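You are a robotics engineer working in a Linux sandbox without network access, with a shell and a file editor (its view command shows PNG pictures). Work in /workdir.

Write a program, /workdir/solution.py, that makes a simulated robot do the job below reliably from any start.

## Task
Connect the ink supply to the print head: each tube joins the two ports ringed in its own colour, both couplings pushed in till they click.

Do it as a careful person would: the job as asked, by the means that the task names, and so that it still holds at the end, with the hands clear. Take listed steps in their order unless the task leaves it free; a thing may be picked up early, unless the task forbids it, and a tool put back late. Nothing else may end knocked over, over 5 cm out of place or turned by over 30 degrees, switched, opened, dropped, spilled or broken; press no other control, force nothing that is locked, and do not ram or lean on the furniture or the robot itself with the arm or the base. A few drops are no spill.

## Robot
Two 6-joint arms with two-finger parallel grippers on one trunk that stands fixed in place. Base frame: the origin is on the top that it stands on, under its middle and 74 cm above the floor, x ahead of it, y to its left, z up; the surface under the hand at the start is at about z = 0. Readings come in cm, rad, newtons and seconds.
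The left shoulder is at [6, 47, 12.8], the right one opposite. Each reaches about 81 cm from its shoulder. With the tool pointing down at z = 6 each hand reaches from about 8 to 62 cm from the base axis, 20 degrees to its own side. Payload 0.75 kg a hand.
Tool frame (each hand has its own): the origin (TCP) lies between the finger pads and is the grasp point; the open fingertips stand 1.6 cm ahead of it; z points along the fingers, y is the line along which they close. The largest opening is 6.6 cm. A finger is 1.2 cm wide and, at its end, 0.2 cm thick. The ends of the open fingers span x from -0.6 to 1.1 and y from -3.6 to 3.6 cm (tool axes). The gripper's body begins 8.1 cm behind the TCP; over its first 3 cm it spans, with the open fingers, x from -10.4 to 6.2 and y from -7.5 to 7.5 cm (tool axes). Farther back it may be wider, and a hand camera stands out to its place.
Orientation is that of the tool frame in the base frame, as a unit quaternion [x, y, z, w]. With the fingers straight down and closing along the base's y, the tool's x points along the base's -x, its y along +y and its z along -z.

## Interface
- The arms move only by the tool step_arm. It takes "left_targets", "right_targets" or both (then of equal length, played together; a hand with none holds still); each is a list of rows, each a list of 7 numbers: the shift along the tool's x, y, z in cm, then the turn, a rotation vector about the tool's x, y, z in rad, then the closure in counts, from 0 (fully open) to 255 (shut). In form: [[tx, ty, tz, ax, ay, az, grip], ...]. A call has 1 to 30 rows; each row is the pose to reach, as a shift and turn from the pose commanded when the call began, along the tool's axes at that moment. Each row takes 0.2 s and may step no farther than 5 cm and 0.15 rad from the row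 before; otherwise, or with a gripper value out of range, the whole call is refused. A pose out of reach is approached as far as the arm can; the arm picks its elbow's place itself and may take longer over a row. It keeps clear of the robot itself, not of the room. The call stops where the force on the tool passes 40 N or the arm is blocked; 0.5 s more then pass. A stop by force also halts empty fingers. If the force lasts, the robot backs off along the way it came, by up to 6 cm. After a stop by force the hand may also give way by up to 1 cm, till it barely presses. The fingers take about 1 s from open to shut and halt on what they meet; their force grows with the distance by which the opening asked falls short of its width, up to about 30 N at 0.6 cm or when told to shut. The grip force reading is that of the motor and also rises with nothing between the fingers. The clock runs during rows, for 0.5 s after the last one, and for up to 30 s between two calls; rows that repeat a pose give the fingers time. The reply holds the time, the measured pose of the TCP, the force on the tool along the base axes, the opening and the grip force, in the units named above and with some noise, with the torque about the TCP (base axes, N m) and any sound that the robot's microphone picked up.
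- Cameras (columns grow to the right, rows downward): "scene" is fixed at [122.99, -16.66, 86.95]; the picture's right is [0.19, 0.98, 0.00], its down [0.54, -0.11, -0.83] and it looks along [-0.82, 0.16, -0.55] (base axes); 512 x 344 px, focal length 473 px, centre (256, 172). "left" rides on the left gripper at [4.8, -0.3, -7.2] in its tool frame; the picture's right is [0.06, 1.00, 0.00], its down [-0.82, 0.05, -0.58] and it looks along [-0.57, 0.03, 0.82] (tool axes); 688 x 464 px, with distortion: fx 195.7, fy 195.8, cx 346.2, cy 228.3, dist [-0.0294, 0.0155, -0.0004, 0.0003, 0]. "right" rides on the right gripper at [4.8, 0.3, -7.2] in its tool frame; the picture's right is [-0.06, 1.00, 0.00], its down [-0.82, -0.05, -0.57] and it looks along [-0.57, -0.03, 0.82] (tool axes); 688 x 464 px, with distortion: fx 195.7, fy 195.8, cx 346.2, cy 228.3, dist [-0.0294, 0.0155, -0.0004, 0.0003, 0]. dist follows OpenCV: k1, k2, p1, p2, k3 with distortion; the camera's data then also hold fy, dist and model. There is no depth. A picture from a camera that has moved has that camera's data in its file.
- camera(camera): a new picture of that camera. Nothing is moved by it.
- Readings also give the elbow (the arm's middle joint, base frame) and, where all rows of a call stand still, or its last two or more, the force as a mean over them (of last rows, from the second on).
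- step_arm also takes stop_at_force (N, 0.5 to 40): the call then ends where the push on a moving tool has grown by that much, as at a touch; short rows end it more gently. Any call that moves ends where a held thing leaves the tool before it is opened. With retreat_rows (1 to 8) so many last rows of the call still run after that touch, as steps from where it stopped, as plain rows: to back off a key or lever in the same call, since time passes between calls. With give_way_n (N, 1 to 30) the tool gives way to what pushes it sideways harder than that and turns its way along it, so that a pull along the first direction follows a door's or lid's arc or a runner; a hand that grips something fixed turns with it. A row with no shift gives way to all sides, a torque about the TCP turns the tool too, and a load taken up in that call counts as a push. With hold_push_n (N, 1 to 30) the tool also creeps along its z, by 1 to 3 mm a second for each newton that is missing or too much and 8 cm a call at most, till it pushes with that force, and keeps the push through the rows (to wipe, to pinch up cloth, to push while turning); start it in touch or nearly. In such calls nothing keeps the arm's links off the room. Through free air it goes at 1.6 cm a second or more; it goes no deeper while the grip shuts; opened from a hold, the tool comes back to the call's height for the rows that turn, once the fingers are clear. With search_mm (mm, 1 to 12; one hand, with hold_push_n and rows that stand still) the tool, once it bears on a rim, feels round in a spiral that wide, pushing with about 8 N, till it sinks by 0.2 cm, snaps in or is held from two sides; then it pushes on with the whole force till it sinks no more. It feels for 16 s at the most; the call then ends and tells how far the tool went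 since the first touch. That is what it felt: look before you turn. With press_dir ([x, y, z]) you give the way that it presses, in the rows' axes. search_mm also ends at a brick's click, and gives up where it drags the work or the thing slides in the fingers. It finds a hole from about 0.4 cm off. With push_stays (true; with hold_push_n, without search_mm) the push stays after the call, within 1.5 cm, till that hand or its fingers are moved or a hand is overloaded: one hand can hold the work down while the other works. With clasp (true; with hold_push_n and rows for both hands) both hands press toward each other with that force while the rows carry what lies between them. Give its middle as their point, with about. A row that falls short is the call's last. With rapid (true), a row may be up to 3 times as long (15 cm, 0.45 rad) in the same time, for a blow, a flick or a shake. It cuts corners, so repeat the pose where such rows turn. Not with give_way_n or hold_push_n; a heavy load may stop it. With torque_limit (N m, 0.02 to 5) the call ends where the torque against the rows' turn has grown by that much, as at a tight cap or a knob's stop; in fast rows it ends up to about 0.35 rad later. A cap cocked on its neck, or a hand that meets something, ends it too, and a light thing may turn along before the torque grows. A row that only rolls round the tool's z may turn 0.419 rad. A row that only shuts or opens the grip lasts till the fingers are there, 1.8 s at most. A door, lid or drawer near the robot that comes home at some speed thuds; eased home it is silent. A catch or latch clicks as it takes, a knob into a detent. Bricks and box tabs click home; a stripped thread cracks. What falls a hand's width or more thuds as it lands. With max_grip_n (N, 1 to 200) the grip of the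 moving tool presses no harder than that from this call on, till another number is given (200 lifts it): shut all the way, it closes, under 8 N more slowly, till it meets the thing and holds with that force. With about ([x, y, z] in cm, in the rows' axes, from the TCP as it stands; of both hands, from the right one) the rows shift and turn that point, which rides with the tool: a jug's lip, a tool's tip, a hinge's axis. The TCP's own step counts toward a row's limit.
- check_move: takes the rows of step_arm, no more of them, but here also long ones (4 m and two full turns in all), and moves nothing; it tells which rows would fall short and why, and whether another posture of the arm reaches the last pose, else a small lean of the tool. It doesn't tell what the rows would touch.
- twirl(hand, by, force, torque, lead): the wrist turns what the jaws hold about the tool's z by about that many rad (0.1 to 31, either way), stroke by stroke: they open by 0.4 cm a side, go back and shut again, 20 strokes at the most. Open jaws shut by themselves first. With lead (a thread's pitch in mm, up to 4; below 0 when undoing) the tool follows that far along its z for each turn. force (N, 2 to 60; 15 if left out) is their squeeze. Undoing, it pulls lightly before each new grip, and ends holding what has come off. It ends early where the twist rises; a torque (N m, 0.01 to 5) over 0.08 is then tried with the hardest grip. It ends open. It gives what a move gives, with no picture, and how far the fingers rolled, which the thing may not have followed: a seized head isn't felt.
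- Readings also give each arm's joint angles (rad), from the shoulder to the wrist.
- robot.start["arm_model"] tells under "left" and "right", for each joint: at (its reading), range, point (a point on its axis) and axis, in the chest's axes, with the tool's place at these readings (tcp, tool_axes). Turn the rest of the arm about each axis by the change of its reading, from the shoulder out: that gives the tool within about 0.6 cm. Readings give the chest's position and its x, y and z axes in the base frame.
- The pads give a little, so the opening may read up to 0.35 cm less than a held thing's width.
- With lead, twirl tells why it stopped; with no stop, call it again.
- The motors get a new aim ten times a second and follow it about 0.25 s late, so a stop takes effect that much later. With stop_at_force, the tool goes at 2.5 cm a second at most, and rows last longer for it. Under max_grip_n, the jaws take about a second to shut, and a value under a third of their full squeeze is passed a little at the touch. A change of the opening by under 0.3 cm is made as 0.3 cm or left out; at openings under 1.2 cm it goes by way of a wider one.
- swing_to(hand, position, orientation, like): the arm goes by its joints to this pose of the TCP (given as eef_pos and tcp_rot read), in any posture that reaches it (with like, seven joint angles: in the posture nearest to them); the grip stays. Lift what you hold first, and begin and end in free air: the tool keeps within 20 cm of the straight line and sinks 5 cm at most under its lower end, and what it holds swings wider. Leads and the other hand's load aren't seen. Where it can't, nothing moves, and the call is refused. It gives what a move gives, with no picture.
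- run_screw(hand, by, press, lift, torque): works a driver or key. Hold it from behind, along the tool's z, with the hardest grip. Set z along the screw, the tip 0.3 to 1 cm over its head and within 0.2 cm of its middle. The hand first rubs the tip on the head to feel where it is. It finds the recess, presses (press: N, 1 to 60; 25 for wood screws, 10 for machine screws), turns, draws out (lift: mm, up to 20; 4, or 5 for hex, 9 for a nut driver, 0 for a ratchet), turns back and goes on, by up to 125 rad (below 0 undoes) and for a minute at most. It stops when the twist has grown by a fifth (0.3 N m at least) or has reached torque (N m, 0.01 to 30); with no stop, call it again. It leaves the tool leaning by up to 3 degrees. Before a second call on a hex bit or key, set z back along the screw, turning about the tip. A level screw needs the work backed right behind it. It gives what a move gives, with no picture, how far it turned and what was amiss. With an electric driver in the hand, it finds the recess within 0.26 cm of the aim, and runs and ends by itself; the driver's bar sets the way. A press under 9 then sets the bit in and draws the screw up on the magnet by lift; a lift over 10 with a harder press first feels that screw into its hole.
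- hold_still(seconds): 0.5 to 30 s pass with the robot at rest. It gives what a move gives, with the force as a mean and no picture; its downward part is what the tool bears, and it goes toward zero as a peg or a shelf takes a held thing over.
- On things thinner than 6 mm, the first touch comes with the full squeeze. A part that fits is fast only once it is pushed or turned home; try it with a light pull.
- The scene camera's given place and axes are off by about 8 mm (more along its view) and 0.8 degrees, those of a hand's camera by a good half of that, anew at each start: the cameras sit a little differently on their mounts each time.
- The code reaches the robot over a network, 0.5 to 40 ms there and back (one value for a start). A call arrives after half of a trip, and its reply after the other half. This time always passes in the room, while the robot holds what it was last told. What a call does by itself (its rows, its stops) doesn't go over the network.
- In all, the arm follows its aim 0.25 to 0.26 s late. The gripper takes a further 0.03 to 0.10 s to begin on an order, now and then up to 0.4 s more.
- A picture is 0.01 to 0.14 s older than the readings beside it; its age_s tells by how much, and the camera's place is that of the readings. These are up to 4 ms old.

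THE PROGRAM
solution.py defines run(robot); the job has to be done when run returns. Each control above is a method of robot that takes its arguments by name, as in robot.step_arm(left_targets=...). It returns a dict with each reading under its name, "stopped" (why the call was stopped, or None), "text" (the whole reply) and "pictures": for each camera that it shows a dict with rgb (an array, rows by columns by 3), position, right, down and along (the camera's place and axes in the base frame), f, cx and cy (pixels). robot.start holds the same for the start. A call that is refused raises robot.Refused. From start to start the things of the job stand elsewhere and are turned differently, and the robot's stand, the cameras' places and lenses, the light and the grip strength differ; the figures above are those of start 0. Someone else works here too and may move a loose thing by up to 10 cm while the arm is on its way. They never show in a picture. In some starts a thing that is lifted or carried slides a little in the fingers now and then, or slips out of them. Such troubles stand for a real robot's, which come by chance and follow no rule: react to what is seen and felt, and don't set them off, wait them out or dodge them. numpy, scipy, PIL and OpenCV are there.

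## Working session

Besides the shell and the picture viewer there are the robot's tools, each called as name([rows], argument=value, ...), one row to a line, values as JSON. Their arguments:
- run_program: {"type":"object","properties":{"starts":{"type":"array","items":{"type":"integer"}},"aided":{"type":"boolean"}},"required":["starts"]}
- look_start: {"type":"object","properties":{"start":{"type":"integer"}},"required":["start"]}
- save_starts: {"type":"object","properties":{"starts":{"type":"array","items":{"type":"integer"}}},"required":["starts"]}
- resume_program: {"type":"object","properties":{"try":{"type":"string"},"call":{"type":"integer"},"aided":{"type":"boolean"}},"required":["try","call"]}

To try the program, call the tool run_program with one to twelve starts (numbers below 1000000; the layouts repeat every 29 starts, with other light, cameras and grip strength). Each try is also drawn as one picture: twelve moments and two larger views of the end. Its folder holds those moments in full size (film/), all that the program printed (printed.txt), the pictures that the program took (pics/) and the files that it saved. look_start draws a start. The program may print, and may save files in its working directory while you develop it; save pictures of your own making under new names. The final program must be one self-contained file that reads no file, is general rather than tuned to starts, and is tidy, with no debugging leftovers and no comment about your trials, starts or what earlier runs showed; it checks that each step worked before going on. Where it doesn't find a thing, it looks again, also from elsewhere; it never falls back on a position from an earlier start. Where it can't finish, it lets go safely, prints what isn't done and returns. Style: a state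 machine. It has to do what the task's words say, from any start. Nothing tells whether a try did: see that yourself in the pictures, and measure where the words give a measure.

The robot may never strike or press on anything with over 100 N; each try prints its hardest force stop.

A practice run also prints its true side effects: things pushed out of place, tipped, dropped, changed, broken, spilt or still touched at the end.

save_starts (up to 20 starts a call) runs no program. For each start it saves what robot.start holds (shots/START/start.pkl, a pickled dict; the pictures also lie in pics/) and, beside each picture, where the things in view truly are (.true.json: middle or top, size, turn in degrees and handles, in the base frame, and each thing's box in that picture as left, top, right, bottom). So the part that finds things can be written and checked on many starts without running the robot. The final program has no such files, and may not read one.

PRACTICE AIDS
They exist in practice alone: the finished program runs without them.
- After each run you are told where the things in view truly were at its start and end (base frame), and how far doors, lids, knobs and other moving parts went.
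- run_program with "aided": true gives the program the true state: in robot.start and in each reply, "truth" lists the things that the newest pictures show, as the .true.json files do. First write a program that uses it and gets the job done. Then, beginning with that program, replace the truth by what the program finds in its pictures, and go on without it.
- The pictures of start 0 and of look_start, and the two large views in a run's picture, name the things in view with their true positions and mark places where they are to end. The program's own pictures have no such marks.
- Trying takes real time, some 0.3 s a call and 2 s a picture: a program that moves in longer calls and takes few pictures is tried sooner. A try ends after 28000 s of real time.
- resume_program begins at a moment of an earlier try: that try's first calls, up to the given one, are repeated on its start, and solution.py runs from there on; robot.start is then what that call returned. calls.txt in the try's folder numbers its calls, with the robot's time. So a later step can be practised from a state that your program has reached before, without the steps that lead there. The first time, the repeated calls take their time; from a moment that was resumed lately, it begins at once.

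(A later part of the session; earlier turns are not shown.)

```bash
cd /workdir && sed -n 1,360p src/g_job.py
```

```text
# ---------------------------------------------------------------- the job

class Job:
    """The state machine.  Each state is a method that returns the next one."""

    VISITS, LOOKS_PER_VISIT, RESEATS = 3, 7, 4
    AROUND = patch((-2.7, 2.4), (0.15, 2.0), 0.3)
    BEHIND = patch((-7.0, -3.0), (0.15, 0.5), 0.3)

    def __init__(self, robot):
        self.arms = {side: Arm(robot, side) for side in SIDES}
        self.eyes, self.pitches = {}, Row.PITCHES
        self.viewpoints = {side: [(33, 16, 17), (30, 12, 14), (30, 21, 14), (38, 16, 22), (35, 8, 16)]
                           for side in SIDES}
        self.room = Room(self.arms.values())
        self.side, self.colour = 'right', None
        self.plans, self.lying = [], {}
        self.to_clear, self.order, self.clearing = [], [], False
        self.visits, self.looks, self.tugged = collections.Counter(), 0, []
        self.pose = self.grasp = self.port = self.held = self.held_axis = None
        self.port_error = {side: np.zeros(3) for side in SIDES}
        self.unchecked, self.felt, self.reseats, self.gap = set(), set(), collections.Counter(), 0.0
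        self.aims, self.aside, self.pitch, self.jams, self.latched = [], np.zeros(2), 0.0, 0, False

    def run(self):
        self.take_turn('left')
        state = self.find_ports
        while state:
            dbg('STATE', state.__name__, self.side, self.colour)  #dbg
            try:
                state = state()
            except self.arm.robot.Refused as refusal:
                print(f'A move was refused: {refusal}')
                state = self.give_up if state != self.give_up else None
        for side, colour in itertools.product(SIDES, COLOURS):
            if (side, colour) not in self.room.home:
                print(f'Not done: the {colour} tube is not connected on the {side}.')

    # ------------------------------------------------------------ the arm at work

    @property
    def arm(self):
        return self.arms[self.side]

    @property
    def eye(self):
        return self.eyes[self.side]

    @property
    def row(self):
        return self.room.rows[self.side]

    @property
    def other_side(self):
        return 'left' if self.side == 'right' else 'right'

    @property
    def end(self):
        return self.side, self.colour

    def travel(self, place, tool, height=11.0):
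        """Moves up, over and down to the pose by a way that is clear; tells whether it got there."""
        arm, place = self.arm, np.asarray(place, float)
        here, turn = arm.pose()
        opening = max(arm.reading('opening'), OPEN * (arm.grip == 0))
        face = max([row.middle[0] for row in self.room.rows.values()], default=0)
        best = None
        for out, top in ((0, height), (9, height), (14, height), (9, 7), (19, height + 5), (0, 0)):
            ways = [(np.maximum(p, [face + out, -np.inf, top]), r) for p, r in ((here, turn), (place, tool))]
            poses = [way for way, end in zip(ways, (here, place)) if np.linalg.norm(way[0] - end) > 0.8]
            postures = arm.route(poses + [(place, tool)])
            if postures is None:
                continue
            gaps = [self.room.clearance(arm, q, opening) for q in [arm.q] + postures]
            spare = min(gaps) - min(1.5, gaps[0], gaps[-1]) + 0.1
            if best is None or spare > best[0]:
                best = spare, min(gaps), postures
            if spare >= 0:
                break
        if best is None or (best[0] < 0 and best[1] < 0.4):
            dbg('NO WAY', place, best and best[:2])  #dbg
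            return False
        return not arm.follow(best[2])

    def park(self):
        self.arm.want_opening(OPEN)
        foot = self.arm.chain.points[0]
        return self.travel([foot[0] + 24, foot[1] - 3 * self.arm.sign, 22], hand_axes(np.pi, 0.35))

    def take_turn(self, side):
        if side != self.side:
            self.park()
            self.side, self.plans = side, []

    # ------------------------------------------------------------ looking

    def look_down(self):
        plan = Plan(self.eye.look(), self.eye.fingers, self.room)
        self.plans.insert(0, plan)
        return plan

    def survey(self, across=24.0):
        """Looks at the near and the far half of the table; notes and gives the couplings there."""
        self.arm.want_opening(OPEN)
        plans = []
        for out, lean in ((18, 0.44), (24, 0.0)):
            place = [self.row.middle[0] + out, across * self.arm.sign, 19]
            if self.travel(place, hand_axes(np.pi, lean)):
                plans.append(self.look_down())
        seen = {(self.side, colour): self.loose_end(plans, colour) for colour in COLOURS}
        seen = {end: pose for end, pose in seen.items() if pose is not None and end not in self.room.home}
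        self.lying.update(seen)
        return seen

    def other_port(self, colour):
        """The port that holds the other end of this tube, if that is home."""
        home = (self.other_side, colour) in self.room.home
        return self.room.rows[self.other_side].port(colour) if home else None

    def loose_end(self, plans, colour):
        """The pose of the coupling of this colour that this arm is to take, if it is in view."""
        port, found = self.other_port(colour), []
        for plan in plans:
            for likeness, pose in plan.couplings(colour):
                if port is None:
                    mine = self.arm.sign * pose[1] > -2
                else:
                    pixel = plan.view.pixels(port + BODY_HALF * self.row.out)
                    mine = np.linalg.norm(plan.view.on_plane(pixel, UP * BODY_RADIUS, UP)[:2] - pose[:2]) > 4
                if mine:
                    found.append((likeness + 0.01 * self.arm.sign * pose[1], pose))
        return max(found, key=lambda item: item[0], default=(0, None))[1]

    def clutter(self, zone, poses):
        """The share of the zone about each pose that other tubes cover; unseen places count some."""
        points = laid(zone, poses)
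        amount = np.full(points.shape[:-1], 0.2)
        for plan in reversed(self.plans):
            others, seen = plan.clutter(self.colour, points)
            amount[seen] = others[seen]
        return amount.mean(-1)

    def hover(self, sighted):
        """Hovers over the grasp and sets it by the poses sighted from there; False if that fails."""
        for _ in range(3):
            if not self.travel(*self.grasp.above(Grasp.HOVER)):
                return False
            poses = sighted(self.look_down())
            if not len(poses):
                return False
            change = poses[0] - self.grasp.pose
            dbg('close', poses[0], change, self.plans[0].crowding(self.colour, poses[0]))  #dbg
            self.grasp = self.grasp.moved(poses[0])
            if self.grasp.clearance(self.arm, self.room) < 0.4:
                return False
            if np.linalg.norm(change[:2]) < 2 and abs(wrapped(change[2])) < 0.35:
                return True
        return False

    def near_couplings(self, plan):
        poses = [pose for _, pose in plan.couplings(self.colour)
                 if np.linalg.norm(pose[:2] - self.grasp.pose[:2]) < 11]
        if poses:
            self.pose = self.lying[self.end] = poses[0]
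        return poses

    def near_stretches(self, plan):
        poses = plan.stretches(self.colour)
        poses[:, 2] = self.grasp.pose[2] + wrapped(2 * (poses[:, 2] - self.grasp.pose[2])) / 2
        return poses[np.argsort(np.linalg.norm(poses[:, :2] - self.grasp.pose[:2], axis=1))]

    # ------------------------------------------------------------ planning

    def workable(self, pose, margin):
        """Whether the coupling can be taken there in the way that suits the ports."""
        return Grasp(pose).clearance(self.arm, self.room) > margin

    def outward(self, poses):
        """How far out on this arm's side of the two boxes the poses lie."""
        return self.arm.sign * (poses[..., 1] - np.mean([row.middle[1] for row in self.room.rows.values()]))

    def in_the_way(self, pose):
        """Whether tubes that are connected before this one may come to lie on the coupling."""
        return self.colour != self.order[0] and self.outward(pose) < 19 and pose[0] - self.row.middle[0] < 24

    def upright_grasp(self, pose, kind, lead=0.0):
        """The most upright grasp that can take the thing at this pose, or None."""
        styles = sorted(itertools.product((0, 15, -15, 30), (0, 8, -8, 16, -16, 24, -24), (False, True)),
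                        key=lambda s: 0.7 * abs(s[0]) + abs(s[1]) + 3 * s[2])
        for lean, roll, flipped in styles:
            grasp = Grasp(pose, kind, np.radians(lean), np.radians(roll), flipped, lead)
            if grasp.clearance(self.arm, self.room) > 0.8:
                return grasp
        return None

    def overhung(self, zone, pose):
        """Whether the last picture shows a connected tube that hangs over the zone about the pose."""
        return (self.room.under_tubes(pose - [2, 1.5 * self.arm.sign, 0], self.side)
                and any(self.plans[0].cover(colour, zone, pose) > 0.03
                        for _, colour in self.room.home if colour != self.colour))

    def free_spot(self, grasp, least_move):
        """The grasp moved so that the coupling lies well in a clear place, or None."""
        pose, now = grasp.pose, grasp.coupling[:2]
        anchor = pose[:2] - 16 * level(pose[2])[:2]
        out, across = np.meshgrid(np.arange(8, 27.5, 0.4), np.arange(6, 40, 1.0))
        spots = np.column_stack([self.row.middle[0] + out.ravel(), self.arm.sign * across.ravel()])
        ends = np.column_stack([spots, np.arctan2(*(spots - anchor).T[::-1])])
        poses = np.column_stack([laid(np.array([[-grasp.lead, 0]]), ends)[:, 0], ends[:, 2]])
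        spans, moves = (np.linalg.norm(poses[:, :2] - point, axis=1) for point in (anchor, pose[:2]))
        costs = (30 * self.clutter(self.AROUND, ends) + 5 * self.clutter(self.BEHIND, ends)
                 + 0.04 * moves + 0.1 * np.abs(self.outward(ends) - 26)
                 + 0.2 * (14 - spans).clip(0) + 1.5 * (np.abs(wrapped(poses[:, 2] - pose[2])) - 0.7).clip(0))
        fit = (moves >= least_move) & (moves < 24) & ~self.room.under_tubes(ends, self.side)
        port, far_end = self.other_port(self.colour), self.lying.get((self.other_side, self.colour))
        if port is not None:
            far_end = (port + 5 * self.row.out)[:2]
            fit &= np.linalg.norm(spots - far_end, axis=1) < max(TUBE_LENGTH - 6, np.linalg.norm(now - far_end))
        elif far_end is not None:
            reach = max(TUBE_LENGTH + 4, np.linalg.norm(now - far_end[:2])) + max(-self.outward(far_end) - 24, 0)
            costs += 0.25 * (np.linalg.norm(spots - far_end[:2], axis=1) - reach).clip(0)
        for i in np.flatnonzero(fit)[np.argsort(costs[fit])][:400]:
            if self.workable(ends[i], 2.0) and grasp.moved(poses[i]).clearance(self.arm, self.room) > 1:
                dbg('spot', ends[i], costs[i])  #dbg
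                return grasp.moved(poses[i])
        return None

    # ------------------------------------------------------------ taking and putting

    def touch_down(self, grasp):
        """Lowers the fingertips till they touch; gives how far above the table they stopped."""
        arm = self.arm
        arm.go(grasp.above(2.0), grasp.above(arm.floor + 0.55))
        postures = [arm.posture(*grasp.above(arm.floor + height)) for height in np.arange(0.4, -0.85, -0.15)]
        if all(q is not None for q in postures):
            lead = arm.lead(postures[0], postures[-1], arm.aim - arm.q)
            arm.send([q + lead for q in postures], stop_at_force=6)
        height = (arm.pose()[0] - grasp.place)[2]
        dbg('touch', arm.pose()[0] - grasp.place, arm.reply['stopped'] and arm.reply['stopped'][:70], arm.reading('contact_force'))  #dbg
        return height

    def shut(self, aim):
        self.arm.want_opening(0)
        self.arm.send([aim] * 3)
        self.arm.set_opening(0)

    def take(self, grasp):
        """Comes down and shuts the fingers; gives the width that they hold and their height."""
        arm = self.arm
        arm.want_opening(grasp.opening)
        if grasp.kind == 'shallow':
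            arm.go(grasp.above(2.0), grasp.above(arm.floor + 0.4))
            arm.go(grasp.above(arm.floor))
        else:
            height = self.touch_down(grasp)
        if grasp.kind == 'tube':
            # The lower of two slanted fingers has to stay on the table while they shut.
            arm.go(grasp.above(height - 0.15 - grasp.opening / 2 * abs(grasp.tool[2, 1])), free=False)
        self.shut(arm.ease_off() if grasp.kind == 'deep' else arm.aim)
        dbg('took', (arm.pose()[0] - grasp.place)[2] - arm.floor, arm.reading('opening'), arm.reading('grip_force'), arm.pose()[0] - grasp.place)  #dbg
        return arm.reading('opening'), (arm.pose()[0] - grasp.place)[2] - arm.floor

    def lift(self):
        """Lifts what is held, drawing a stem out from under any tube that lies across it."""
        place, tool = self.arm.pose()
        up, back = self.grasp.up, -level(self.grasp.pose[2]) * (self.grasp.kind != 'tube')
        for way in (3.0, 1.5, 0.0):
            if self.grasp.moved(self.grasp.pose + way * back).clearance(self.arm, self.room) > 0.6:
                break
        self.arm.go((place + 0.8 * up, tool), (place + 1.8 * up + 0.8 * way * back, tool),
                    (place + 5 * up + way * back, tool))

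    def move_aside(self, spot, least_width):
        """Takes what lies under the hand and lays it on the spot."""
        if self.take(self.grasp)[0] > least_width:
            self.lift()
            self.put_down(spot)
        else:
            self.let_go(self.grasp.up)

    def holding(self):
        return 0.95 < self.arm.reading('opening') < 1.6

    def let_go(self, up=UP):
        self.arm.set_opening(2.4)
        place, tool = self.arm.pose()
        self.arm.go((place + 5 * up, tool))

    def put_down(self, spot):
        if self.travel(*spot.above(2.5), height=6.5) and self.arm.reading('opening') > 0.05:
            self.arm.go(spot.above(self.arm.floor + 0.2))
        dbg('put', self.arm.reading('opening'))  #dbg
        self.let_go(spot.up)
        self.lying[self.end] = spot.coupling

    # ------------------------------------------------------------ at the port

    def aimed(self, depth, aside=(0, 0), pitch=0.0, yaw=0.0):
        """The tool's pose with the stem's tip so deep in the port, and so far aside of it."""
        lean = np.arctan2(self.held_axis[2], self.held_axis[0])
        tool = hand_axes(self.row.place[2] + np.pi + yaw, lean + self.pitch + pitch)
        tip = self.port + self.row.axes @ [-depth, *aside]
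        return tip - tool @ (self.held + STEM_END * self.held_axis), tool

    def off_port(self):
        """The tip's depth in the port and its distance aside of it (along the row, up)."""
        place, tool = self.arm.pose()
        out, *aside = (place + tool @ (self.held + STEM_END * self.held_axis) - self.port) @ self.row.axes
        return -out, np.array(aside)

    def sight_port(self):
        """Takes the port's place and the coupling's seat in the fingers from a new picture."""
        view = self.eye.look()
        sighting = sight_row(view, self.row, 0.15)
        if sighting:
            seen, port = sighting[0], self.row.port(self.colour)
            error = view.place + view.axes @ seen.axes.T @ (port - seen.place) - port
            self.port = port + error * [0.5, 1.0, 0.5] + self.port_error[self.side]
        place, tool = self.arm.pose()
        slide = front_edge(view, place + tool @ self.held, tool @ self.held_axis)
        if slide is not None:
            self.held = self.held + slide * self.held_axis
        dbg('sight', sighting and error, slide, *self.off_port(), self.arm.reading('opening'), truth_of(self.colour, self.port))  #dbg

    def shove(self, force, rocks=((0, 0),) * 2):
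        """Presses along the port's axis, rocking about the tip by these degrees (pitch, yaw)."""
        arm = self.arm
        depth, aside = self.off_port()
        postures = [arm.posture(*self.aimed(depth, aside, *np.radians(rock))) for rock in rocks]
        aims = [arm.pressing(q, self.port, -force * self.row.out) for q in postures if q is not None]
        if aims:
            arm.send([(arm.aim + aims[0]) / 2] + aims)
        dbg('shove', force, *self.off_port(), np.degrees(rotation_vector(arm.pose()[1] @ self.aimed(0)[1].T)), arm.reading('contact_force'), 'SNAP' * ('snap' in arm.reply['text']), (arm.reply['stopped'] or '')[:60], truth_now(self))  #dbg

    def feel_round(self, radius):
        """Slides the lightly pressed tip round a small circle, for it to drop into the hole."""
        arm, depth = self.arm, self.off_port()[0]
        angles = self.arm.sign * np.pi / 2 + np.arange(9) * np.pi / 4
        asides = [self.aside, *(self.aside + radius * np.column_stack([np.sin(angles), np.cos(angles)]))]
        aims = []
        for before, aside in zip(asides, asides[1:]):
            q = arm.posture(*self.aimed(depth, aside))
            if q is not None:
                aims.append(arm.pressing(q, self.port, -4.5 * self.row.out,
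                                         self.row.axes @ [0, *(aside - before)]))
        arm.send(aims)
        dbg('round', radius, *self.off_port(), truth_now(self))  #dbg

    def relax(self):
        self.arm.send([(self.arm.aim + self.arm.ease_off()) / 2, self.arm.ease_off()])

    # ------------------------------------------------------------ states

    def find_ports(self):
        """The arm looks for its row of ports, each time from another place."""
        arm, places = self.arm, self.viewpoints[self.side]
        if not places:
            print(f'The ports on the {self.side} were not found.')
```

```bash
cd /workdir && sed -n 360,720p src/g_job.py; cat dev/hook.py; cat dev/notes.py; cat dev/odd.sh
```

```text
            print(f'The ports on the {self.side} were not found.')
            return self.finish
        self.room.rows.pop(self.side, None)
        arm.offset = np.zeros(6)
        eye = self.eyes[self.side] = Eye(arm)
        self.travel(np.array(places.pop(0)) * [1, arm.sign, 1], hand_axes(np.pi))
        view = eye.look()
        eye.row = find_row(view, arm.sign, self.pitches)
        if not (eye.row and eye.note(view, 1.0)):
            return self.find_ports
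        eye.fit()
        self.room.rows[self.side] = eye.row
        return self.calibrate

    def calibrate(self):
        """The arm learns its own errors from views of the rings, which all have to agree."""
        arm, eye, row, views = self.arm, self.eye, self.row, []
        for out, along, z, turn in ((17, -7, 14, 0), (13, 3, 11, -0.7), (10, 8, 9, -0.2), (13, 4, 7, -1.0),
                                    (8, -8, 8, 0), (13, -6, 7, 0.9), (6.5, 6, 7, 0), (18, 6, 19, 0)):
            place = row.middle + row.axes @ [out, along * arm.sign, z - PORT_HEIGHT]
            if eye.misfit < 2 and self.travel(place, hand_axes(np.pi + turn * arm.sign), height=0):
                views.append(eye.look())
                if eye.note(views[-1], 1.0):
                    eye.fit()
                    dbg('calib', len(eye.sightings), eye.misfit)  #dbg
        if len(eye.sightings) < 5 or eye.misfit >= 2:
            self.pitches = [pitch for pitch in Row.PITCHES if pitch != row.pitch]
            return self.find_ports
        eye.find_fingers(views)
        eye.fit()
        dbg('calib', len(eye.sightings), np.degrees(arm.offset), eye.mount[:3], row.place, eye.misfit)  #dbg
        return self.feel_table

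    def feel_table(self):
        """Notes where the couplings lie, and at what reading the fingertips meet the table."""
        arm, heights = self.arm, []
        self.survey()
        for out in (12, 22):
            wish = np.array([self.row.middle[0] + out, 20 * arm.sign, arm.sign * np.pi / 2])
            poses = wish + np.array(list(itertools.product(np.arange(-3, 3.1, 0.5), range(-12, 21), [0])))
            costs = (self.clutter(patch((-1.2, 1.2), (0.3, 1.5), 0.3), poses)
                     + 0.001 * np.linalg.norm(poses - wish, axis=1))
            grasp = Grasp(poses[costs.argmin()], 'tube', 0.0)
            arm.want_opening(grasp.opening)
            if self.travel(*grasp.above(3), height=5):
                heights.append(self.touch_down(grasp))
                arm.go(grasp.above(5))
        arm.floor = min(np.mean(heights), min(heights) + 0.1) if heights else 0.0
        if self.other_side in self.room.rows:
            return self.make_order
        self.take_turn(self.other_side)
        self.pitches = Row.PITCHES
        return self.find_ports

    def make_order(self):
        """The tube nearest to the boxes goes first; before that, ill-placed ends are moved."""
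        def out(end):
            pose = self.lying.get(end)
            return 15 if pose is None else pose[0] - self.room.rows[end[0]].middle[0]

        self.order = sorted(COLOURS, key=lambda colour: sum(out((side, colour)) for side in SIDES))
        middle = np.mean([row.middle[1] for row in self.room.rows.values()])
        self.to_clear = sorted((end for end in itertools.product(SIDES, COLOURS) if end not in self.lying
                                or out(end) < 9 or abs(self.lying[end][1] - middle) < 19),
                               key=lambda end: (end[0] != self.side, -out(end)))
        dbg('order', self.to_clear, self.order, self.lying)  #dbg
        return self.choose

    def choose(self):
        self.clearing = bool(self.to_clear)
        if self.clearing:
            side, self.colour = self.to_clear.pop(0)
        else:
            ends = [(side, colour) for colour in self.order
                    for side in sorted(SIDES, key=lambda side: side != self.side)
                    if (side, colour) not in self.room.home and self.visits[side, colour] < self.VISITS]
            if not ends:
                return self.check_ports
            side, self.colour = min(ends, key=lambda end: self.visits[end])
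            self.visits[side, self.colour] += 1
        self.take_turn(side)
        self.looks, self.tugged = 0, []
        return self.find

    def find(self):
        """Looks for the coupling and decides how to get at it."""
        self.looks += 1
        if self.looks > self.LOOKS_PER_VISIT:
            return self.choose
        self.plans, self.felt = [], set()
        for across in (24, 8, 36):
            self.pose = self.survey(across).get(self.end)
            if self.pose is not None:
                break
        else:
            return self.tug
        dbg('found', self.pose)  #dbg
        if not self.workable(self.pose, 1.0):
            return self.shift
        if self.clearing:
            return self.shift if self.looks < 3 and self.in_the_way(self.pose) else self.choose
        return self.pick

    def shift(self):
        """Takes the coupling by its upper half, clear of other tubes, and moves it to a free spot."""
        self.grasp = self.upright_grasp(self.pose, 'shallow')
        if self.grasp is None or self.looks % 3 == 0:
            return self.tug
        if not self.hover(self.near_couplings):
            return self.find
        dbg('style', np.degrees(self.grasp.style[1:3]), self.grasp.style[3])  #dbg
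        beside_coupling = self.plans[0].crowding(self.colour, self.pose) > 0.38
        if (beside_coupling and self.looks % 3 == 1) or (self.looks < 5 and self.overhung(self.AROUND, self.pose)):
            return self.tug
        spot = self.free_spot(self.grasp, 1.5 * self.looks)
        if spot is None:
            return self.tug
        self.move_aside(spot, 0.9)
        return self.find

    def tug(self):
        """Draws a coupling that is hidden or out of reach into the open by its tube."""
        goal = self.lying.get(self.end, self.row.port(self.colour))[:2]
        poses = np.vstack([np.zeros((0, 3))] + [plan.stretches(self.colour) for plan in self.plans])
        apart = np.linalg.norm(poses[:, :2] - goal, axis=1)
        poses, apart = poses[apart > 3.8], apart[apart > 3.8]
        if not len(poses):
            return self.find
        toward = goal - poses[:, :2] + [0, 3 * self.arm.sign]
        poses[:, 2] += np.pi * (np.cos(poses[:, 2] - np.arctan2(toward[:, 1], toward[:, 0])) < 0)
        costs = (np.abs(apart - 3.5) + 80 * self.clutter(self.AROUND * 0.6, poses)
                 + 2 * (self.row.middle[0] + 4 - poses[:, 0]).clip(0)
                 + 3 * self.room.under_tubes(poses, self.side))
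        for spot in self.tugged:
            costs += 6 * (np.linalg.norm(poses[:, :2] - spot, axis=1) < 1.5)
        for _ in range(25):
            i = costs.argmin()
            self.grasp = self.upright_grasp(poses[i], 'tube', 0.9 * min(apart[i], 10))
            if self.grasp:
                break
            costs[np.linalg.norm(poses[:, :2] - poses[i, :2], axis=1) < 0.9] = np.inf
        else:
            return self.find
        dbg('tug', self.grasp.pose, np.degrees(self.grasp.style[1:3]), self.grasp.style[3])  #dbg
        self.tugged.append(poses[i, :2])
        if not self.hover(self.near_stretches) or self.overhung(self.AROUND * 0.7, self.grasp.pose):
            return self.find
        spot = self.free_spot(self.grasp, 5.0)
        if spot is not None:
            self.move_aside(spot, 0.05)
        return self.find

    def pick(self):
        """Takes the coupling deep between the fingers and notes how it sits there."""
        self.grasp = Grasp(self.pose)
        if not self.hover(self.near_couplings):
            return self.find
        choosy = self.looks < 5
        if choosy and self.overhung(self.AROUND, self.pose):
            return self.tug
        if choosy and self.plans[0].crowding(self.colour, self.pose) > 0.04:
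            return self.shift
        width, height = self.take(self.grasp)
        if not 1.0 < width < 1.6 or (choosy and (width > 1.36 or height > 0.18)):
            self.let_go()
            return self.shift if width > 1.0 or self.looks % 2 == 0 else self.find
        place, tool = self.arm.pose()
        ahead = level(np.arctan2(tool[1, 0], tool[0, 0]))
        middle = place + ahead * ((np.r_[self.pose[:2], 0] - place) @ ahead)
        # The camera and the fingertips differ on where the table is; the truth lies between.
        middle[2] = BODY_RADIUS + 0.05 + 0.5 * min(place[2] - self.grasp.place[2], self.arm.floor)
        middle += ahead * (front_edge(self.eye.look(), middle, ahead) or 0)
        self.held = tool.T @ (middle - place) * [1, 0, 1]
        self.held_axis = tool.T @ ahead * [1, 0, 1]
        dbg('held', self.held, self.held_axis, truth_of(self.colour, middle))  #dbg
        self.lift()
        return self.carry

    def carry(self):
        self.port = self.row.port(self.colour) + self.port_error[self.side]
        self.pitch, self.jams, self.latched, self.arm.clicked = 0.0, 0, False, False
        arrived = self.holding() and self.travel(*self.aimed(-3.2, (0, 1.2)), height=8)
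        if not self.holding():
            return self.lost
        if not arrived:
            return self.lay_back
        self.arm.go(self.aimed(-1.6))
        self.sight_port()
        self.aims = [(0, 0), (0, 0.45), (0, -0.45), (0, 0.9)]
        return self.enter

    def enter(self):
        """Feels for the hole with the stem's tip, at the next place that is to be tried."""
        if not self.aims:
            return self.lay_back
        self.aside = np.array(self.aims.pop(0))
        arm = self.arm
        if self.off_port()[0] > -1.0:
            arm.go(self.aimed(-1.3, self.aside))
        for depth in (-0.7, -0.45, -0.25):
            arm.go(self.aimed(depth, self.aside))
            dbg('near', *self.off_port(), arm.trail.T.ravel() * 1e3)  #dbg
            if depth > -0.5 and np.abs(self.off_port()[1] - self.aside).max() < 0.06:
                break
        arm.go(self.aimed(0.0, self.aside), free=False)
        for radius in (0, 0.15, 0.3):
            if radius:
                self.feel_round(radius)
            self.shove(6)
            if not self.holding():
                return self.lost
            if arm.clicked or self.off_port()[0] > 0.15:
                return self.push
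        return self.enter

    def push(self):
        """Pushes along the port's axis, rocking about the tip if need be, till it clicks."""
        still = [(0, 0)] * 2
        for force, least_depth, rocks in (
                (8, -0.2, still), (10, 0.1, still), (12, 0.27, still), (14, 0.35, still),
                (13, 0.4, [(2, 0), (4, 0), (6, 0), (6, 0)]),
                (13, 0.4, [(3, 0), (0, 0), (-2, 0), (-4, 0), (-6, 0), (-6, 0)]),
                (14, 0.4, [(-3, 0), (0, 0), (0, 1.5), (0, 3), (0, 0), (0, -1.5), (0, -3), (0, 0)]),
                (17, 0.5, still)):
            depth = self.off_port()[0]
            if self.arm.clicked or self.arm.reply['stopped'] or not self.holding() or not least_depth < depth < 1.3:
                break
            self.shove(force, rocks)
            if self.latched and force > 12:
                return self.release
        if self.arm.clicked:
            return self.release
        # The hand can only get deeper than the port allows if the coupling gives way in the fingers.
        self.jams += 2 * (self.off_port()[0] > 1.05)
        self.eye.look()  #dbg
        return self.back_out

    def back_out(self):
        """After a jam, draws the stem out and sets it at another slant."""
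        self.relax()
        self.arm.go(self.aimed(-1.6, self.aside), free=False)
        if not self.holding():
            return self.lost
        self.jams, self.latched = self.jams + 1, False
        if self.jams > 2:
            return self.lay_back
        self.sight_port()
        self.pitch = -self.pitch or np.copysign(0.12, self.aside[1])
        self.aims = [self.aside] + [aim for aim in ((0, 0), (0, 0.3), (0, -0.3)) if aim != tuple(self.aside)]
        return self.enter

    def release(self):
        """Lets go of a coupling that is home."""
        arm = self.arm
        self.relax()
        if self.end not in self.felt:
            depth, aside = self.off_port()
            self.port_error[self.side] += 0.4 * self.row.axes @ np.clip([LATCHED_DEPTH - depth, *aside], -0.15, 0.15)
        self.room.home.add(self.end)
        self.unchecked = set(SIDES)
        arm.set_opening(2.3)
        place, tool = arm.pose()
        arm.go((place + 1.5 * UP + 0.5 * self.row.out, tool), (place + 6 * UP + 3 * self.row.out, tool))
        dbg('HOME', self.end, truth_now(self))  #dbg
        return self.choose

    def lay_back(self):
        """Lays the coupling down again, to take it anew."""
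        if self.off_port()[0] > -3:
            self.arm.go(self.aimed(-3.2, (0, 1.2)))
        spot = self.free_spot(self.grasp, 3.0) or self.grasp
        self.travel(*spot.above(5), height=8)
        self.put_down(spot)
        return self.find

    def lost(self):
        """The coupling has left the fingers."""
        self.lying[self.end] = np.r_[self.arm.pose()[0][:2], 0]
        self.relax()
        self.let_go(UP + 0.4 * self.row.out)
        return self.find

    def check_ports(self):
        """Looks along a row to see that every coupling still sits all the way in its port."""
        if not self.unchecked:
            return self.finish
        self.take_turn(self.side if self.side in self.unchecked else min(self.unchecked))
        self.arm.want_opening(OPEN)
        # A coupling that lies below its port can pass for one in it, but not from two places.
        gaps = {colour: [] for side, colour in self.room.home if side == self.side}
        for along in (4, -4, 9, -9):
            place = self.row.middle + self.row.axes @ [8.5, along * self.arm.sign, 8]
            sighting = gaps and self.travel(place, hand_axes(np.pi)) and sight_row(self.eye.look(), self.row, 0.15)
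            for colour in list(gaps) if sighting else ():
                gap = stand_off(sighting[0], self.eye.fingers, self.row, colour)
                gaps[colour] += [] if gap is None else [gap]
                if len(gaps[colour]) > 1 and np.median(gaps[colour]) < 0.12:
                    del gaps[colour]
        dbg('check', {c: np.round(g, 2) for c, g in gaps.items()})  #dbg
        for colour, seen in gaps.items():
            self.colour, self.gap = colour, np.median(seen) if len(seen) > 1 else 0.2
            if len(seen) > 1 or self.end not in self.felt:
                if self.reseats[self.end] < self.RESEATS:
                    return self.reseat
                self.room.home.remove(self.end)
                self.visits[self.end] = self.VISITS
        self.unchecked.remove(self.side)
        return self.check_ports

    def reseat(self):
        """Feels for a coupling that was not seen to be home, to push it in again."""
        arm, depth = self.arm, LATCHED_DEPTH - self.gap
        self.reseats[self.end] += 1
        self.grasp = Grasp([self.row.middle[0] + 15, 26 * arm.sign, arm.sign * np.pi / 2])
        self.held = self.grasp.tool.T @ (np.r_[self.grasp.pose[:2], BODY_RADIUS] - self.grasp.place)
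        self.held_axis = self.grasp.tool.T @ level(self.grasp.pose[2])
        self.port = self.row.port(self.colour) + self.port_error[self.side]
        self.aside, self.pitch, self.jams, self.looks = np.zeros(2), 0.0, 0, 0
        self.latched, arm.clicked = self.gap < LATCH_PLAY, False
        arm.want_opening(2.3)
        if not self.travel(*self.aimed(depth, (0, 4))):
            return self.check_ports
        arm.go(self.aimed(depth, (0, 1)), self.aimed(depth))
        self.room.home.remove(self.end)
        self.visits[self.end] = min(self.visits[self.end], self.VISITS - 1)
        self.felt.add(self.end)
        self.shut(arm.ease_off())
        return self.push if self.holding() else self.lost

    def give_up(self):
        if self.holding():
            self.lay_back()
        self.let_go()
        return self.finish()

    def finish(self):
        self.park()


def run(robot):
    Job(robot).run()


# ---- dev hook
import pickle as _pk, time as _t
np.set_printoptions(precision=2, suppress=True, linewidth=220)
class _Stop(BaseException): pass
LIMIT=1500
LOG=[]; NOTE=[]
def trace(arm):
    r=arm.reply
    LOG.append(dict(k='step',side=arm.side,q=arm.q.copy(),aim=arm.aim.copy(),read={k:v for k,v in r.items() if k not in('pictures','truth','text')},text=[l for l in r['text'].split('\n') if not l.startswith(('left','right','time','chest'))]))
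def dbg(*a):
    NOTE.append('[%d %.0f] '%(_P.n,_P.t)+' '.join(('%.2f'%x if isinstance(x,(float,np.floating)) else str(x)) for x in a))
def truth_of(col,near,T=None):
    T=T or _P.truth
    if not T: return ''
    k=[np.array(k) for t in T if t['name']==col+' ink tube' for k in t['corners']]
    if not k: return ''
    k=min(k,key=lambda k:np.linalg.norm(k-near))
    c=[t for t in T if t['name']==col+' coupling' and np.linalg.norm(np.array(t['centre'])-k)<3]
    return 'T %s %s %s'%(c[0]['centre'] if c else '',c[0]['tilt'] if c else '',k)
def truth_now(job): return truth_of(job.colour,job.port)
class _P:
    n=0;t=0;truth=None
    def __init__(s,r): s.r=r; s.start=r.start; s.Refused=r.Refused; s.last=r.start
    def __getattr__(s,name):
        def f(**kw):
            _P.n+=1
            if _P.t>LIMIT: raise _Stop()
            o=getattr(s.r,name)(**kw)
            if name=='camera':
                p=o['pictures'][kw['camera']]
                _P.truth=o.get('truth')
                LOG.append(dict(k='pic',n=_P.n,side=kw['camera'],pic={k:v for k,v in p.items() if k!='rgb'},truth=o.get('truth'),read={k:v for k,v in s.last.items() if k not in('pictures','truth','text')}))
            elif 'time' in o: s.last=o;_P.t=o['time'];_P.truth=o.get('truth') or _P.truth
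            return o
        return f
_run=run
def run(robot):
    t0=_t.time();c0=_t.process_time()
    try: _run(_P(robot))
    except _Stop: pass
    finally:
        _pk.dump(dict(log=LOG,start={k:v for k,v in robot.start.items() if k!='pictures'}),open('log.pkl','wb'))
        open('notes.txt','w').write('\n'.join(NOTE)+'\n')
        print('calls',_P.n,'sim',_P.t,'real %.0f cpu %.0f'%(_t.time()-t0,_t.process_time()-c0))
import sys,re
# very compact notes: one line per look
def show(run,lo=0,hi=1e9):
    out='';sh=[]
    def flush():
        nonlocal out,sh
        if sh:
            pos=[s for s in sh if s[0]>0];neg=[s for s in sh if s[0]<0]
            if pos: out+=' '+(' '.join('%d:%s%s'%s for s in pos) if not pos[-1][2].startswith('*') or len(pos)>6 else '%d:%s%s'%pos[-1])
            if neg: out+=' pull'+neg[-1][1]
        sh=[]
    for l in open(f'/workdir/runs/{run}/notes.txt'):
        m=re.match(r'\[(\d+) (\d+)\] (.*)',l)
        if not m: continue
        n,t,x=int(m[1]),int(m[2]),re.sub(r'\[ +','[',re.sub(r' +',' ',m[3])).replace(' ]',']')
        if not lo<=t<=hi: continue
        w=x.split()
        def pose(s):
            v=[float(a) for a in re.search(r'\[([^]]*)\]',s)[1].split()];return '%.0f,%.0f,h%.0f'%(v[0],v[1],v[2]*57.3)
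        if w[0]=='STATE':
            if w[1] not in('push','try_latch'): flush()
            if w[1]=='find': out+=f'\n[{n} {t}] {w[2][0].upper()}-{w[3]}'
            elif w[1]=='enter': out+=' |'
            elif w[1] not in('choose','push','try_latch','release','carry','calibrate','make_order','feel_table'): out+=' >'+w[1]
        elif w[0]=='found': out+=' '+pose(x)
        elif w[0]=='spot': out+=' to '+pose(x)+'/'+w[-1][:3]
        elif w[0]=='tug': out+=' at '+pose(x)
        elif w[0]=='style': out+=('' if x.startswith('style [0. 0.]') else ' '+x[6:].replace('False','').replace('.',''))
        elif w[0]=='check': out+=' {'+x[6:90]+'}'
        elif w[0]=='close': out+=(' c'+w[-1] if float(w[-1])>0.02 else '')
        elif w[0]=='took': out+=f' took({w[1]},{w[2]})'
        elif w[0]=='put': out+='' if float(w[1])>0.05 else ' DROPPED'
        elif w[0]=='shove': sh.append((int(float(w[1])),w[2],('*' if 'SNAP' in x else '')+('!' if 'stopped' in x else '')))
        elif w[0]=='sight':
            k=re.search(r'T \[([^]]*)\] (\d+)',x); out+=' sight'+(' z%s t%s'%(k[1].split()[2],k[2]) if k else '')
        elif w[0]=='round': flush();out+=' o'+w[2]
        elif w[0]=='seat': pass
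        elif w[0]=='HOME': out+=' OK'
        elif w[0] in('near','edge','row','order','touch','held','calib'): pass
        else: out+=' {'+x[:60]+'}'
    flush();print(out)
for r in sys.argv[1].split(','):
    print('=====',r,end=''); show(r,*map(float,sys.argv[2:]))
#!/bin/bash
# only the lines that are not a clean pick-and-click or a clean shift
python3 /workdir/dev/notes.py $1 $2 $3 | sed 's/ pull[0-9.]*//; s/>pick/P/' | grep -vE '^\[[0-9 ]+\] [LR]-[a-z]+( -?[0-9]+,-?[0-9]+,h[0-9]+)?( P( c0\.0[0-9])? took\([-0-9.,]*\) sight( z[0-9.]+ t[0-9]+)? \| 1[234]:[0-9.]+\* OK|( P c[0-9.]+)? >shift( c[0-9.]+)?( \[[-0-9 ]+\] (True)?)? to [-0-9,h/.]+ took\([-0-9.]*,1\.2[0-9]\))?$'
```

```bash
cd /workdir && dev/odd.sh 023_start2007,023_start2009,023_start2020 | cut -c1-230; echo; python3 dev/notes.py 023_start2029 | cut -c1-200 | head -60
```

```text
===== 023_start2007
[161 228] R-green 37,-24,h273 P c0.42 >shift c0.37 to 41,-21,h-68/0.8 took(0.81,0.00)
[175 247] R-green 37,-23,h272 P c0.26 >shift c0.27 to 41,-21,h-68/0.8 took(0.85,0.00)
[189 267] R-green 37,-23,h272 P c0.12 >shift >tug at 36,-19,h279 to 43,-20,h-62/0.9 took(0.00,0.26)
[233 331] R-blue 30,-25,h274 P took(0.01,1.25) sight | 6:0.09 o0.31 12:0.92* OK
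[366 513] R-white 34,-27,h309 P c0.10 >shift >tug at 31,-23,h306 c0.14 to 43,-23,h-32/1.2 took(0.33,0.26)
[384 541] R-white 42,-23,h339 P took(-0.09,1.25) sight | 6:0.27 8:0.36 10:0.38 12:0.41 14:0.44 13:0.64 13:0.90* OK
[467 658] L-yellow 34,20,h97 P took(-0.13,1.25) sight | 6:-0.08 o0.13 12:0.89* OK
[522 730] R-black 37,-23,h261 P took(-0.14,1.25) sight | 6:0.08 o0.30 6:0.32 8:0.34 10:0.63 12:0.67 14:0.68 13:0.80 13:0.77 14:0.91 17:1.00 >back_out sight | 6:-0.03 o0.18 6:0.30 8:0.32 10:0.36 12:0.40 14:0.45 13:0.60 13:0.58 14:0
[596 825] R-black 40,-27,h234 P took(-0.20,1.25) sight | 6:0.14 o0.27 14:1.00* OK
[626 865] L-black 39,14,h88 P took(-0.09,1.22) sight | 6:0.14 o0.16 12:0.85* OK >check_ports {{}} >check_ports {{'white': array([0.13, 0.13, 0.13, 0.13])}} >reseat 8:0.75 10:0.75 12:0.76 14:0.77 OK >check_ports {{}} >check_ports {
===== 023_start2009
[156 221] L-blue 28,31,h92 P took(-0.10,1.26) sight | 6:0.08 o0.27 12:0.96* OK
[339 466] R-green 28,-14,h254 P c0.06 >tug at 30,-6,h261 to 38,-12,h-69/1.5 took(0.09,0.34)
[357 491] R-green 37,-13,h280 P c0.10 >shift >tug at 36,-10,h279 to 28,-10,h-110/1.7 took(0.01,0.24)
[375 519] R-green 28,-10,h246 P >tug at 30,-4,h252 c0.06 to 38,-13,h-84/1.1 took(-0.07,0.24)
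[447 618] L-pink 30,28,h101 P took(-0.09,1.24) sight | 6:0.08 o0.29 12:0.99* OK
[475 654] L-black 38,31,h92 P took(-0.15,1.26) sight | 6:0.11 o0.16 14:0.86* OK
[505 696] R-black 28,-22,h249 P took(-0.22,1.24) sight | 6:0.07 o0.09 6:0.09 o0.12 6:0.10 | 6:-0.18 o-0.14 6:-0.17 o-0.09 6:-0.12 | 6:-0.18 o-0.15 6:-0.17 o-0.16 6:-0.17 | 6:-0.12 o-0.12 6:-0.13 o-0.13 6:-0.14 | >lay_back to 24,-2
[562 775] R-black 24,-21,h231 P >tug at 28,-17,h234 to 31,-22,h-108/0.2 took(-0.02,0.27)
[580 799] R-black 30,-23,h244 P took(-0.20,1.26) sight | 6:0.01 o0.06 6:0.08 o0.15 6:0.13 | 6:-0.17 o-0.03 6:-0.03 o0.14 6:0.14 | 6:-0.11 o-0.08 6:-0.10 o-0.09 6:-0.09 | 6:-0.10 o-0.08 6:-0.08 o-0.06 6:-0.06 | >lay_back to 28,-21,
[638 880] R-black 28,-21,h225 P took(-0.24,1.26) sight | 6:-0.08 o0.10 6:0.09 o0.12 6:0.12 | 6:-0.16 o0.04 6:0.12 o0.17 6:0.15 | 6:-0.12 o-0.12 6:-0.13 o-0.12 6:-0.14 | 6:-0.10 o-0.13 6:-0.13 o-0.10 6:-0.10 | >lay_back to 24,-21,h
[697 960] R-black 24,-21,h217 P took(-0.21,1.26) sight | 6:0.02 o0.12 6:0.10 o0.14 12:0.75* OK
[727 998] R-yellow 41,-18,h273 P took(0.41,1.26) >shift to 36,-21,h-102/0.2 took(0.21,1.26)
[777 1063] L-yellow 42,30,h87 P took(0.27,1.22) >shift to 36,31,h107/0.2 took(0.24,1.24)
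[800 1093] L-yellow 35,31,h104 P took(-0.13,1.26) sight | 6:0.02 o0.20 12:0.87* OK >check_ports {{}} >check_ports {{}} >check_ports >finish
===== 023_start2020
[191 260] R-blue 30,-21,h283 P took(0.00,1.25) sight | 6:0.12 o0.25 12:0.96* OK
[297 403] R-green 34,-16,h258 P took(-0.22,1.25) sight | 6:-0.15 o0.07 6:0.09 o0.10 6:0.09 | 6:-0.14 o-0.12 6:-0.13 o0.08 6:0.09 | 6:-0.10 o-0.13 6:-0.10 o-0.11 6:-0.12 | 6:-0.11 o-0.10 6:-0.10 o-0.08 6:-0.10 | >lay_back to 35,-21
[355 485] R-green 35,-21,h263 P took(-0.16,1.25) sight | 6:0.10 o0.15 6:0.15 o0.15 6:0.17 8:0.15 10:0.26 >back_out sight | 6:-0.15 o0.13 6:0.12 o0.15 6:0.14 | 6:0.14 o0.15 6:0.15 o0.18 12:0.76* OK
[437 593] L-black 36,27,h103 P took(0.20,1.25) >shift to 38,30,h96/0.2 took(0.03,1.25)
[460 622] L-black 38,30,h96 P took(0.15,1.25) sight | 6:0.05 o0.16 12:0.86* OK
[488 660] R-black 38,-26,h264 P took(0.21,1.25) >shift to 36,-23,h-106/0.2 took(-0.01,1.25)
[511 688] R-black 36,-23,h253 P took(-0.25,1.25) sight | 6:0.03 o0.24 12:0.97* OK
[539 725] R-yellow 42,-23,h270 P took(0.38,1.25) >shift to 37,-22,h-108/0.2 took(0.11,1.25)
[562 753] R-yellow 37,-22,h252 P took(0.20,1.25) >shift to 33,-22,h-121/0.2 took(0.06,1.25)
[611 816] L-yellow 41,30,h92 P took(-0.20,1.25) sight | 12:1.04* OK >check_ports {{}} >check_ports {{}} >check_ports >finish

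===== 023_start2029
[58 80] R-yellow 42,-16,h270
[62 86] R-green 36,-10,h283 >shift to 36,-26,h-84/0.6 took(-0.15,1.25)
[77 106] R-green 37,-26,h275
[81 112] R-white 27,-12,h272
[85 115] R-blue 21,-21,h272 >shift [0 -16]  to 26,-26,h-76/0.3 took(-0.12,1.25)
[100 135] R-blue 26,-26,h276
[105 143] L-pink 38,17,h68 >shift to 31,25,h92/0.4 took(-0.18,1.25)
[120 164] L-pink 31,25,h92
[124 170] L-white 27,40,h92 >pick took(0.10,1.25) sight | 6:0.06 o0.25 12:0.93* OK
[152 207] R-white 28,-18,h283 >pick c0.08 >shift c0.11 to 29,-23,h-77/1.1 took(-0.13,1.29)
[169 229] R-white 29,-24,h276 >pick took(-0.25,1.25) sight | 6:0.03 o0.21 12:0.87* OK
[196 267] R-blue 16,-20,h278 >shift >tug at 23,-6,h189
[204 276] R-blue 16,-20,h278 >shift >tug at 24,-6,h180
[212 286] R-blue 16,-20,h278 >shift >tug at 21,-6,h189
[220 295] R-blue 16,-20,h278 >shift >tug at 20,-7,h189 c0.04
[226 303] R-blue 16,-20,h278 >shift >tug at 23,-6,h189
[234 313] R-blue 16,-20,h278 >shift >tug at 25,-6,h180
[242 322] R-blue 16,-20,h278 >shift >tug at 28,-5,h198
[248 330] R-blue
[249 333] L-blue 37,21,h70 >pick c0.06 >shift to 40,26,h67/0.4 took(-0.08,1.25)
[266 356] L-blue 40,26,h66 >pick took(-0.18,1.29) sight | 12:0.89* OK
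[291 392] L-green 34,25,h92 >pick took(-0.06,1.25) sight | 12:0.89* OK
[318 426] R-green 36,-21,h273 >pick took(-0.20,1.25) sight | 12:0.89* OK
[343 458] R-pink 32,-26,h266 >pick took(-0.24,1.29) sight | 12:0.95* OK
[369 492] L-pink 31,26,h87 >pick took(-0.01,1.25) sight | 12:0.94* OK
[394 523] L-black 40,21,h90 >pick took(-0.08,1.29) sight | 6:0.13 o0.14 12:0.83* OK
[422 561] R-black 41,-31,h276 >pick took(-0.21,1.25) sight | 6:-0.03 o0.01 6:0.00 o0.22 6:0.23 8:0.23 10:0.24 >back_out sight | 6:0.14 o0.19 14:0.87* OK
[466 616] R-yellow 42,-16,h272 >pick took(0.00,1.25) sight | 6:0.07 o0.33 12:1.02* OK
[495 655] L-yellow 43,26,h79 >pick took(-0.15,1.29) sight | 12:0.92* OK
[522 690] R-blue 16,-20,h253 >shift >tug at 23,-7,h198
[528 698] R-blue 16,-20,h253 >shift >tug at 21,-8,h225 c0.14
[534 706] R-blue 16,-20,h252 >shift >tug at 25,-6,h207
[540 715] R-blue 16,-20,h252 >shift >tug at 23,-7,h198
[546 722] R-blue 16,-19,h252 >shift >tug at 21,-8,h225 c0.14
[552 731] R-blue 16,-20,h252 >shift >tug at 31,4,h297 c0.09 to 32,-24,h-79/1.0 took(0.10,0.59)
[568 756] R-blue 16,-15,h250 >shift >tug at 33,-6,h126 to 42,-19,h96/2.7 took(0.07,0.16)
[584 780] R-blue
[584 780] R-blue 34,-7,h66 >pick took(-0.13,1.29) sight | 6:0.32 8:0.33 10:0.34 12:0.34 >back_out sight | 12:0.95* OK >check_ports {{'green': array([], dtype=float64)}} >reseat 8:0.76 10:0.85 12:0.89 
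[709 929] R-green 38,-18,h278 >pick c0.08 >shift c0.14 to 40,-17,h-69/1.1 took(0.19,1.25)
[726 954] R-green 39,-16,h293 >pick took(-0.20,1.25) sight | 6:0.20 8:0.20 10:0.20 >back_out sight | 6:-0.05 o0.20 6:0.20 8:0.37 10:0.45 12:0.61 14:0.61 13:0.62 13:0.60 14:0.60 17:0.62! >back_out sigh
[806 1062] R-green 37,-12,h288 >pick c0.10 >shift >tug at 36,-8,h288 to 40,-17,h-70/1.2 took(0.07,0.31)
[824 1090] R-green 36,-15,h261 >pick c0.16 c0.18 >shift c0.07 c0.19 to 42,-16,h-78/1.3 took(0.03,1.29)
[846 1129] R-green 38,-15,h278 >pick c0.20 took(-0.06,1.25) sight | 12:1.00* OK >check_ports {{}} >check_ports {{'green': array([], dtype=float64), 'blue': array([], dtype=float64)}} >reseat >lost
[893 1186] L-green 23,12,h134 >shift c0.10 [15 0]  >tug at 25,9,h126
[901 1195] L-green 23,12,h134 >shift c0.09 [15 0]  >tug at 30,-3,h90 c0.13 to 30,25,h94/0.8 took(0.63,0.00)
[916 1215] L-green 23,13,h130 >shift >tug at 30,-5,h99 c0.25
[922 1224] L-green 23,13,h131 >shift c0.16 [15 0]  >tug at 26,8,h117 c0.13
[930 1235] L-green 23,13,h130 >shift c0.17 [15 0]  to 29,25,h100/0.5 took(-0.08,1.29)
[945 1256] L-green 28,23,h84 >pick
[955 1270] L-green 26,-5,h221 >pick
[961 1280] L-green
[961 1280] L-green 28,23,h84 >pick
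[971 1293] L-green 28,23,h85 >pick
[981 1308] L-green 28,23,h84 >pick
[991 1323] L-green 26,-5,h220 >pick
[997 1332] L-green 28,23,h84 >pick
[1007 1346] L-green 28,23,h84 >pick
[1017 1361] L-green 28,23,h84 >pick
[1027 1376] L-green
```

```bash
cd /workdir && cat dev/pp.py dev/pv.py dev/off.py | head -90; ls runs/023_start2029/pics | head -80 | tr '\n' ' '; sed -n '/^\[94[0-9] /,/^\[97[0-9] /p' runs/023_start2029/notes.txt | cut -c1-200 | head -30
```

```text
import sys; sys.path.insert(0,'/workdir/dev')
from off import *
# pp.py run cols scale n1 n2 ...  : pictures at or just before these calls
run=sys.argv[1]; cols=int(sys.argv[2]); sc=float(sys.argv[3]); d,P=load(run); T=[]
for n in sys.argv[4:]:
    l=[l for l in P if l['n']<=int(n)][-1]; im=pic(l)['rgb'][:380,60:628]
    im=np.ascontiguousarray(cv2.resize(im,None,fx=sc,fy=sc,interpolation=cv2.INTER_AREA))
    cv2.putText(im,'%d t%.0f %s'%(l['n'],l['read']['time'],np.round(l['read'][l['side']+'_eef_pos'])),(3,14),0,0.45,(255,0,0),1); T.append(im)
while len(T)%cols: T.append(T[0]*0)
Image.fromarray(np.vstack([np.hstack(T[i:i+cols]) for i in range(0,len(T),cols)])).save('/workdir/v/m.png')
# plan viewer: pv.py run:n:colour ...   (picture at or just before call n)
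import sys; sys.path.insert(0,'/workdir/dev')
from off import *
from t8 import calibrated
COL=dict(blue=(0,120,255),pink=(255,0,160),yellow=(255,220,0),green=(0,200,0),white=(255,255,255),black=(255,0,0))
def plan_of(run,n):
    d,P=load(run); l=[l for l in P if l['n']<=n][-1]
    e=calibrated(run,l['side']); v=look(e,l)
    room=Room([e.arm]); room.rows[l['side']]=e.row
    return Plan(v,e.fingers,room),l,e
def tile(run,n,colour,R=6):
    p,l,e=plan_of(run,n)
    c=p.couplings(colour); tcp=e.arm.pose()[0]
    c=sorted(c,key=lambda c:np.linalg.norm(c[1][:2]-tcp[:2]))
    mid=c[0][1][:2] if c else tcp[:2]
    s=np.linspace(-R,R,300); X,Y=np.meshgrid(mid[0]+s,mid[1]+s,indexing='ij'); pts=np.stack([X,Y],-1)
    rgb=p.read(p.rgb,pts).clip(0,255)
    m=np.zeros_like(rgb)+40*p.read(p.seen*p.top,pts)[...,None]
    for k,sc in p.scores.items(): m=np.maximum(m,p.read(sc,pts)[...,None]*np.array(COL[k]))
    ims=[np.ascontiguousarray(i.astype('u1')) for i in (rgb,m)]
    if c:
        for q in laid(Job.BETWEEN_FINGERS[::7],c[0][1]):
            u=((q-mid+R)/(2*R)*300).astype(int); cv2.circle(ims[1],(u[1],u[0]),1,(0,255,255),-1)
    cv2.putText(ims[0],f'{run[9:]}:{l["n"]} {colour}'+(' %.2f'%c[0][0] if c else ''),(3,14),0,0.5,(255,0,0),1)
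    return np.vstack(ims)
if __name__=='__main__':
    T=[]
    for a in sys.argv[1:]:
        r,n,c,*R=a.split(':'); T.append(tile(r,int(n),c,*map(float,R)))
    Image.fromarray(np.hstack(T)).save('/workdir/v/m.png')
import pickle,types,sys,glob,json,os
import numpy as np,cv2
from PIL import Image
np.set_printoptions(precision=2,suppress=True,linewidth=220)
G={'dbg':lambda *a:print('   ',*a) if G.get('V') else None,'trace':lambda a:None}
for f in sorted(glob.glob('/workdir/src/*.py')): exec(compile(open(f).read(),f,'exec'),G)
globals().update({k:v for k,v in G.items() if not k.startswith('__')})
def load(run):
    d=pickle.load(open(f'/workdir/runs/{run}/log.pkl','rb'))
    P=[l for l in d['log'] if l['k']=='pic']
    fs=[f for f in sorted(glob.glob(f'/workdir/runs/{run}/pics/*.png'),key=lambda f:int(os.path.basename(f).split('_')[0])) if not os.path.basename(f).startswith('000')]
    for l,f in zip(P,fs[-len(P):]):
        l['file']=f; assert l['side'] in f
    return d,P
def pic(l): return dict(l['pic'],rgb=np.array(Image.open(l['file']).convert('RGB')))
class Fake:
    def __init__(s,d): s.start=d['start']
    def camera(s,camera): return {'pictures':{camera:pic(s.l)}}
def look(eye,l):
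    eye.arm.read(dict(l['read'],text=''));eye.arm.robot.l=l
    return eye.look()
000_left.json 000_left.png 000_right.json 000_right.png 000_scene.json 000_scene.png 003_left.json 003_left.png 006_left.json 006_left.png 008_left.json 008_left.png 010_left.json 010_left.png 013_left.json 013_left.png 015_left.json 015_left.png 018_left.json 018_left.png 020_left.json 020_left.png 022_left.json 022_left.png 025_left.json 025_left.png 039_right.json 039_right.png 041_right.json 041_right.png 044_right.json 044_right.png 046_right.json 046_right.png 049_right.json 049_right.png 051_right.json 051_right.png 054_right.json 054_right.png 056_right.json 056_right.png 058_right.json 058_right.png 061_right.json 061_right.png 074_right.json 074_right.png 076_right.json 076_right.png 078_right.json 078_right.png 081_right.json 081_right.png 083_right.json 083_right.png 097_right.json 097_right.png 099_right.json 099_right.png 1009_left.json 1009_left.png 1011_left.json 1011_left.png 1013_left.json 1013_left.png 1015_left.json 1015_left.png 1017_left.json 1017_left.png 1019_left.json 1019_left.png 101_right.json 101_right.png 1021_left.json 1021_left.png 1023_left.json 1023_left.png 1025_left.json 1025_left.png [940 1248] took -0.08 1.29 27.90 [-0.29 -0.18 -0.29]
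[943 1253] put 1.29
[945 1256] STATE find left green
[953 1266] found [28.13 23.26  1.47]
[953 1266] STATE pick left green
[955 1270] STATE find left green
[959 1276] found [25.92 -5.01  3.86]
[959 1276] STATE pick left green
[961 1280] STATE find left green
[961 1280] STATE choose left green
[961 1280] STATE find left green
[969 1289] found [28.08 23.25  1.47]
[969 1289] STATE pick left green
[971 1293] STATE find left green
```

```bash
cd /workdir && python3 dev/pp.py 023_start2029 3 0.75 101 153 157 170 197 955 && echo ok
```

```text
ok
```

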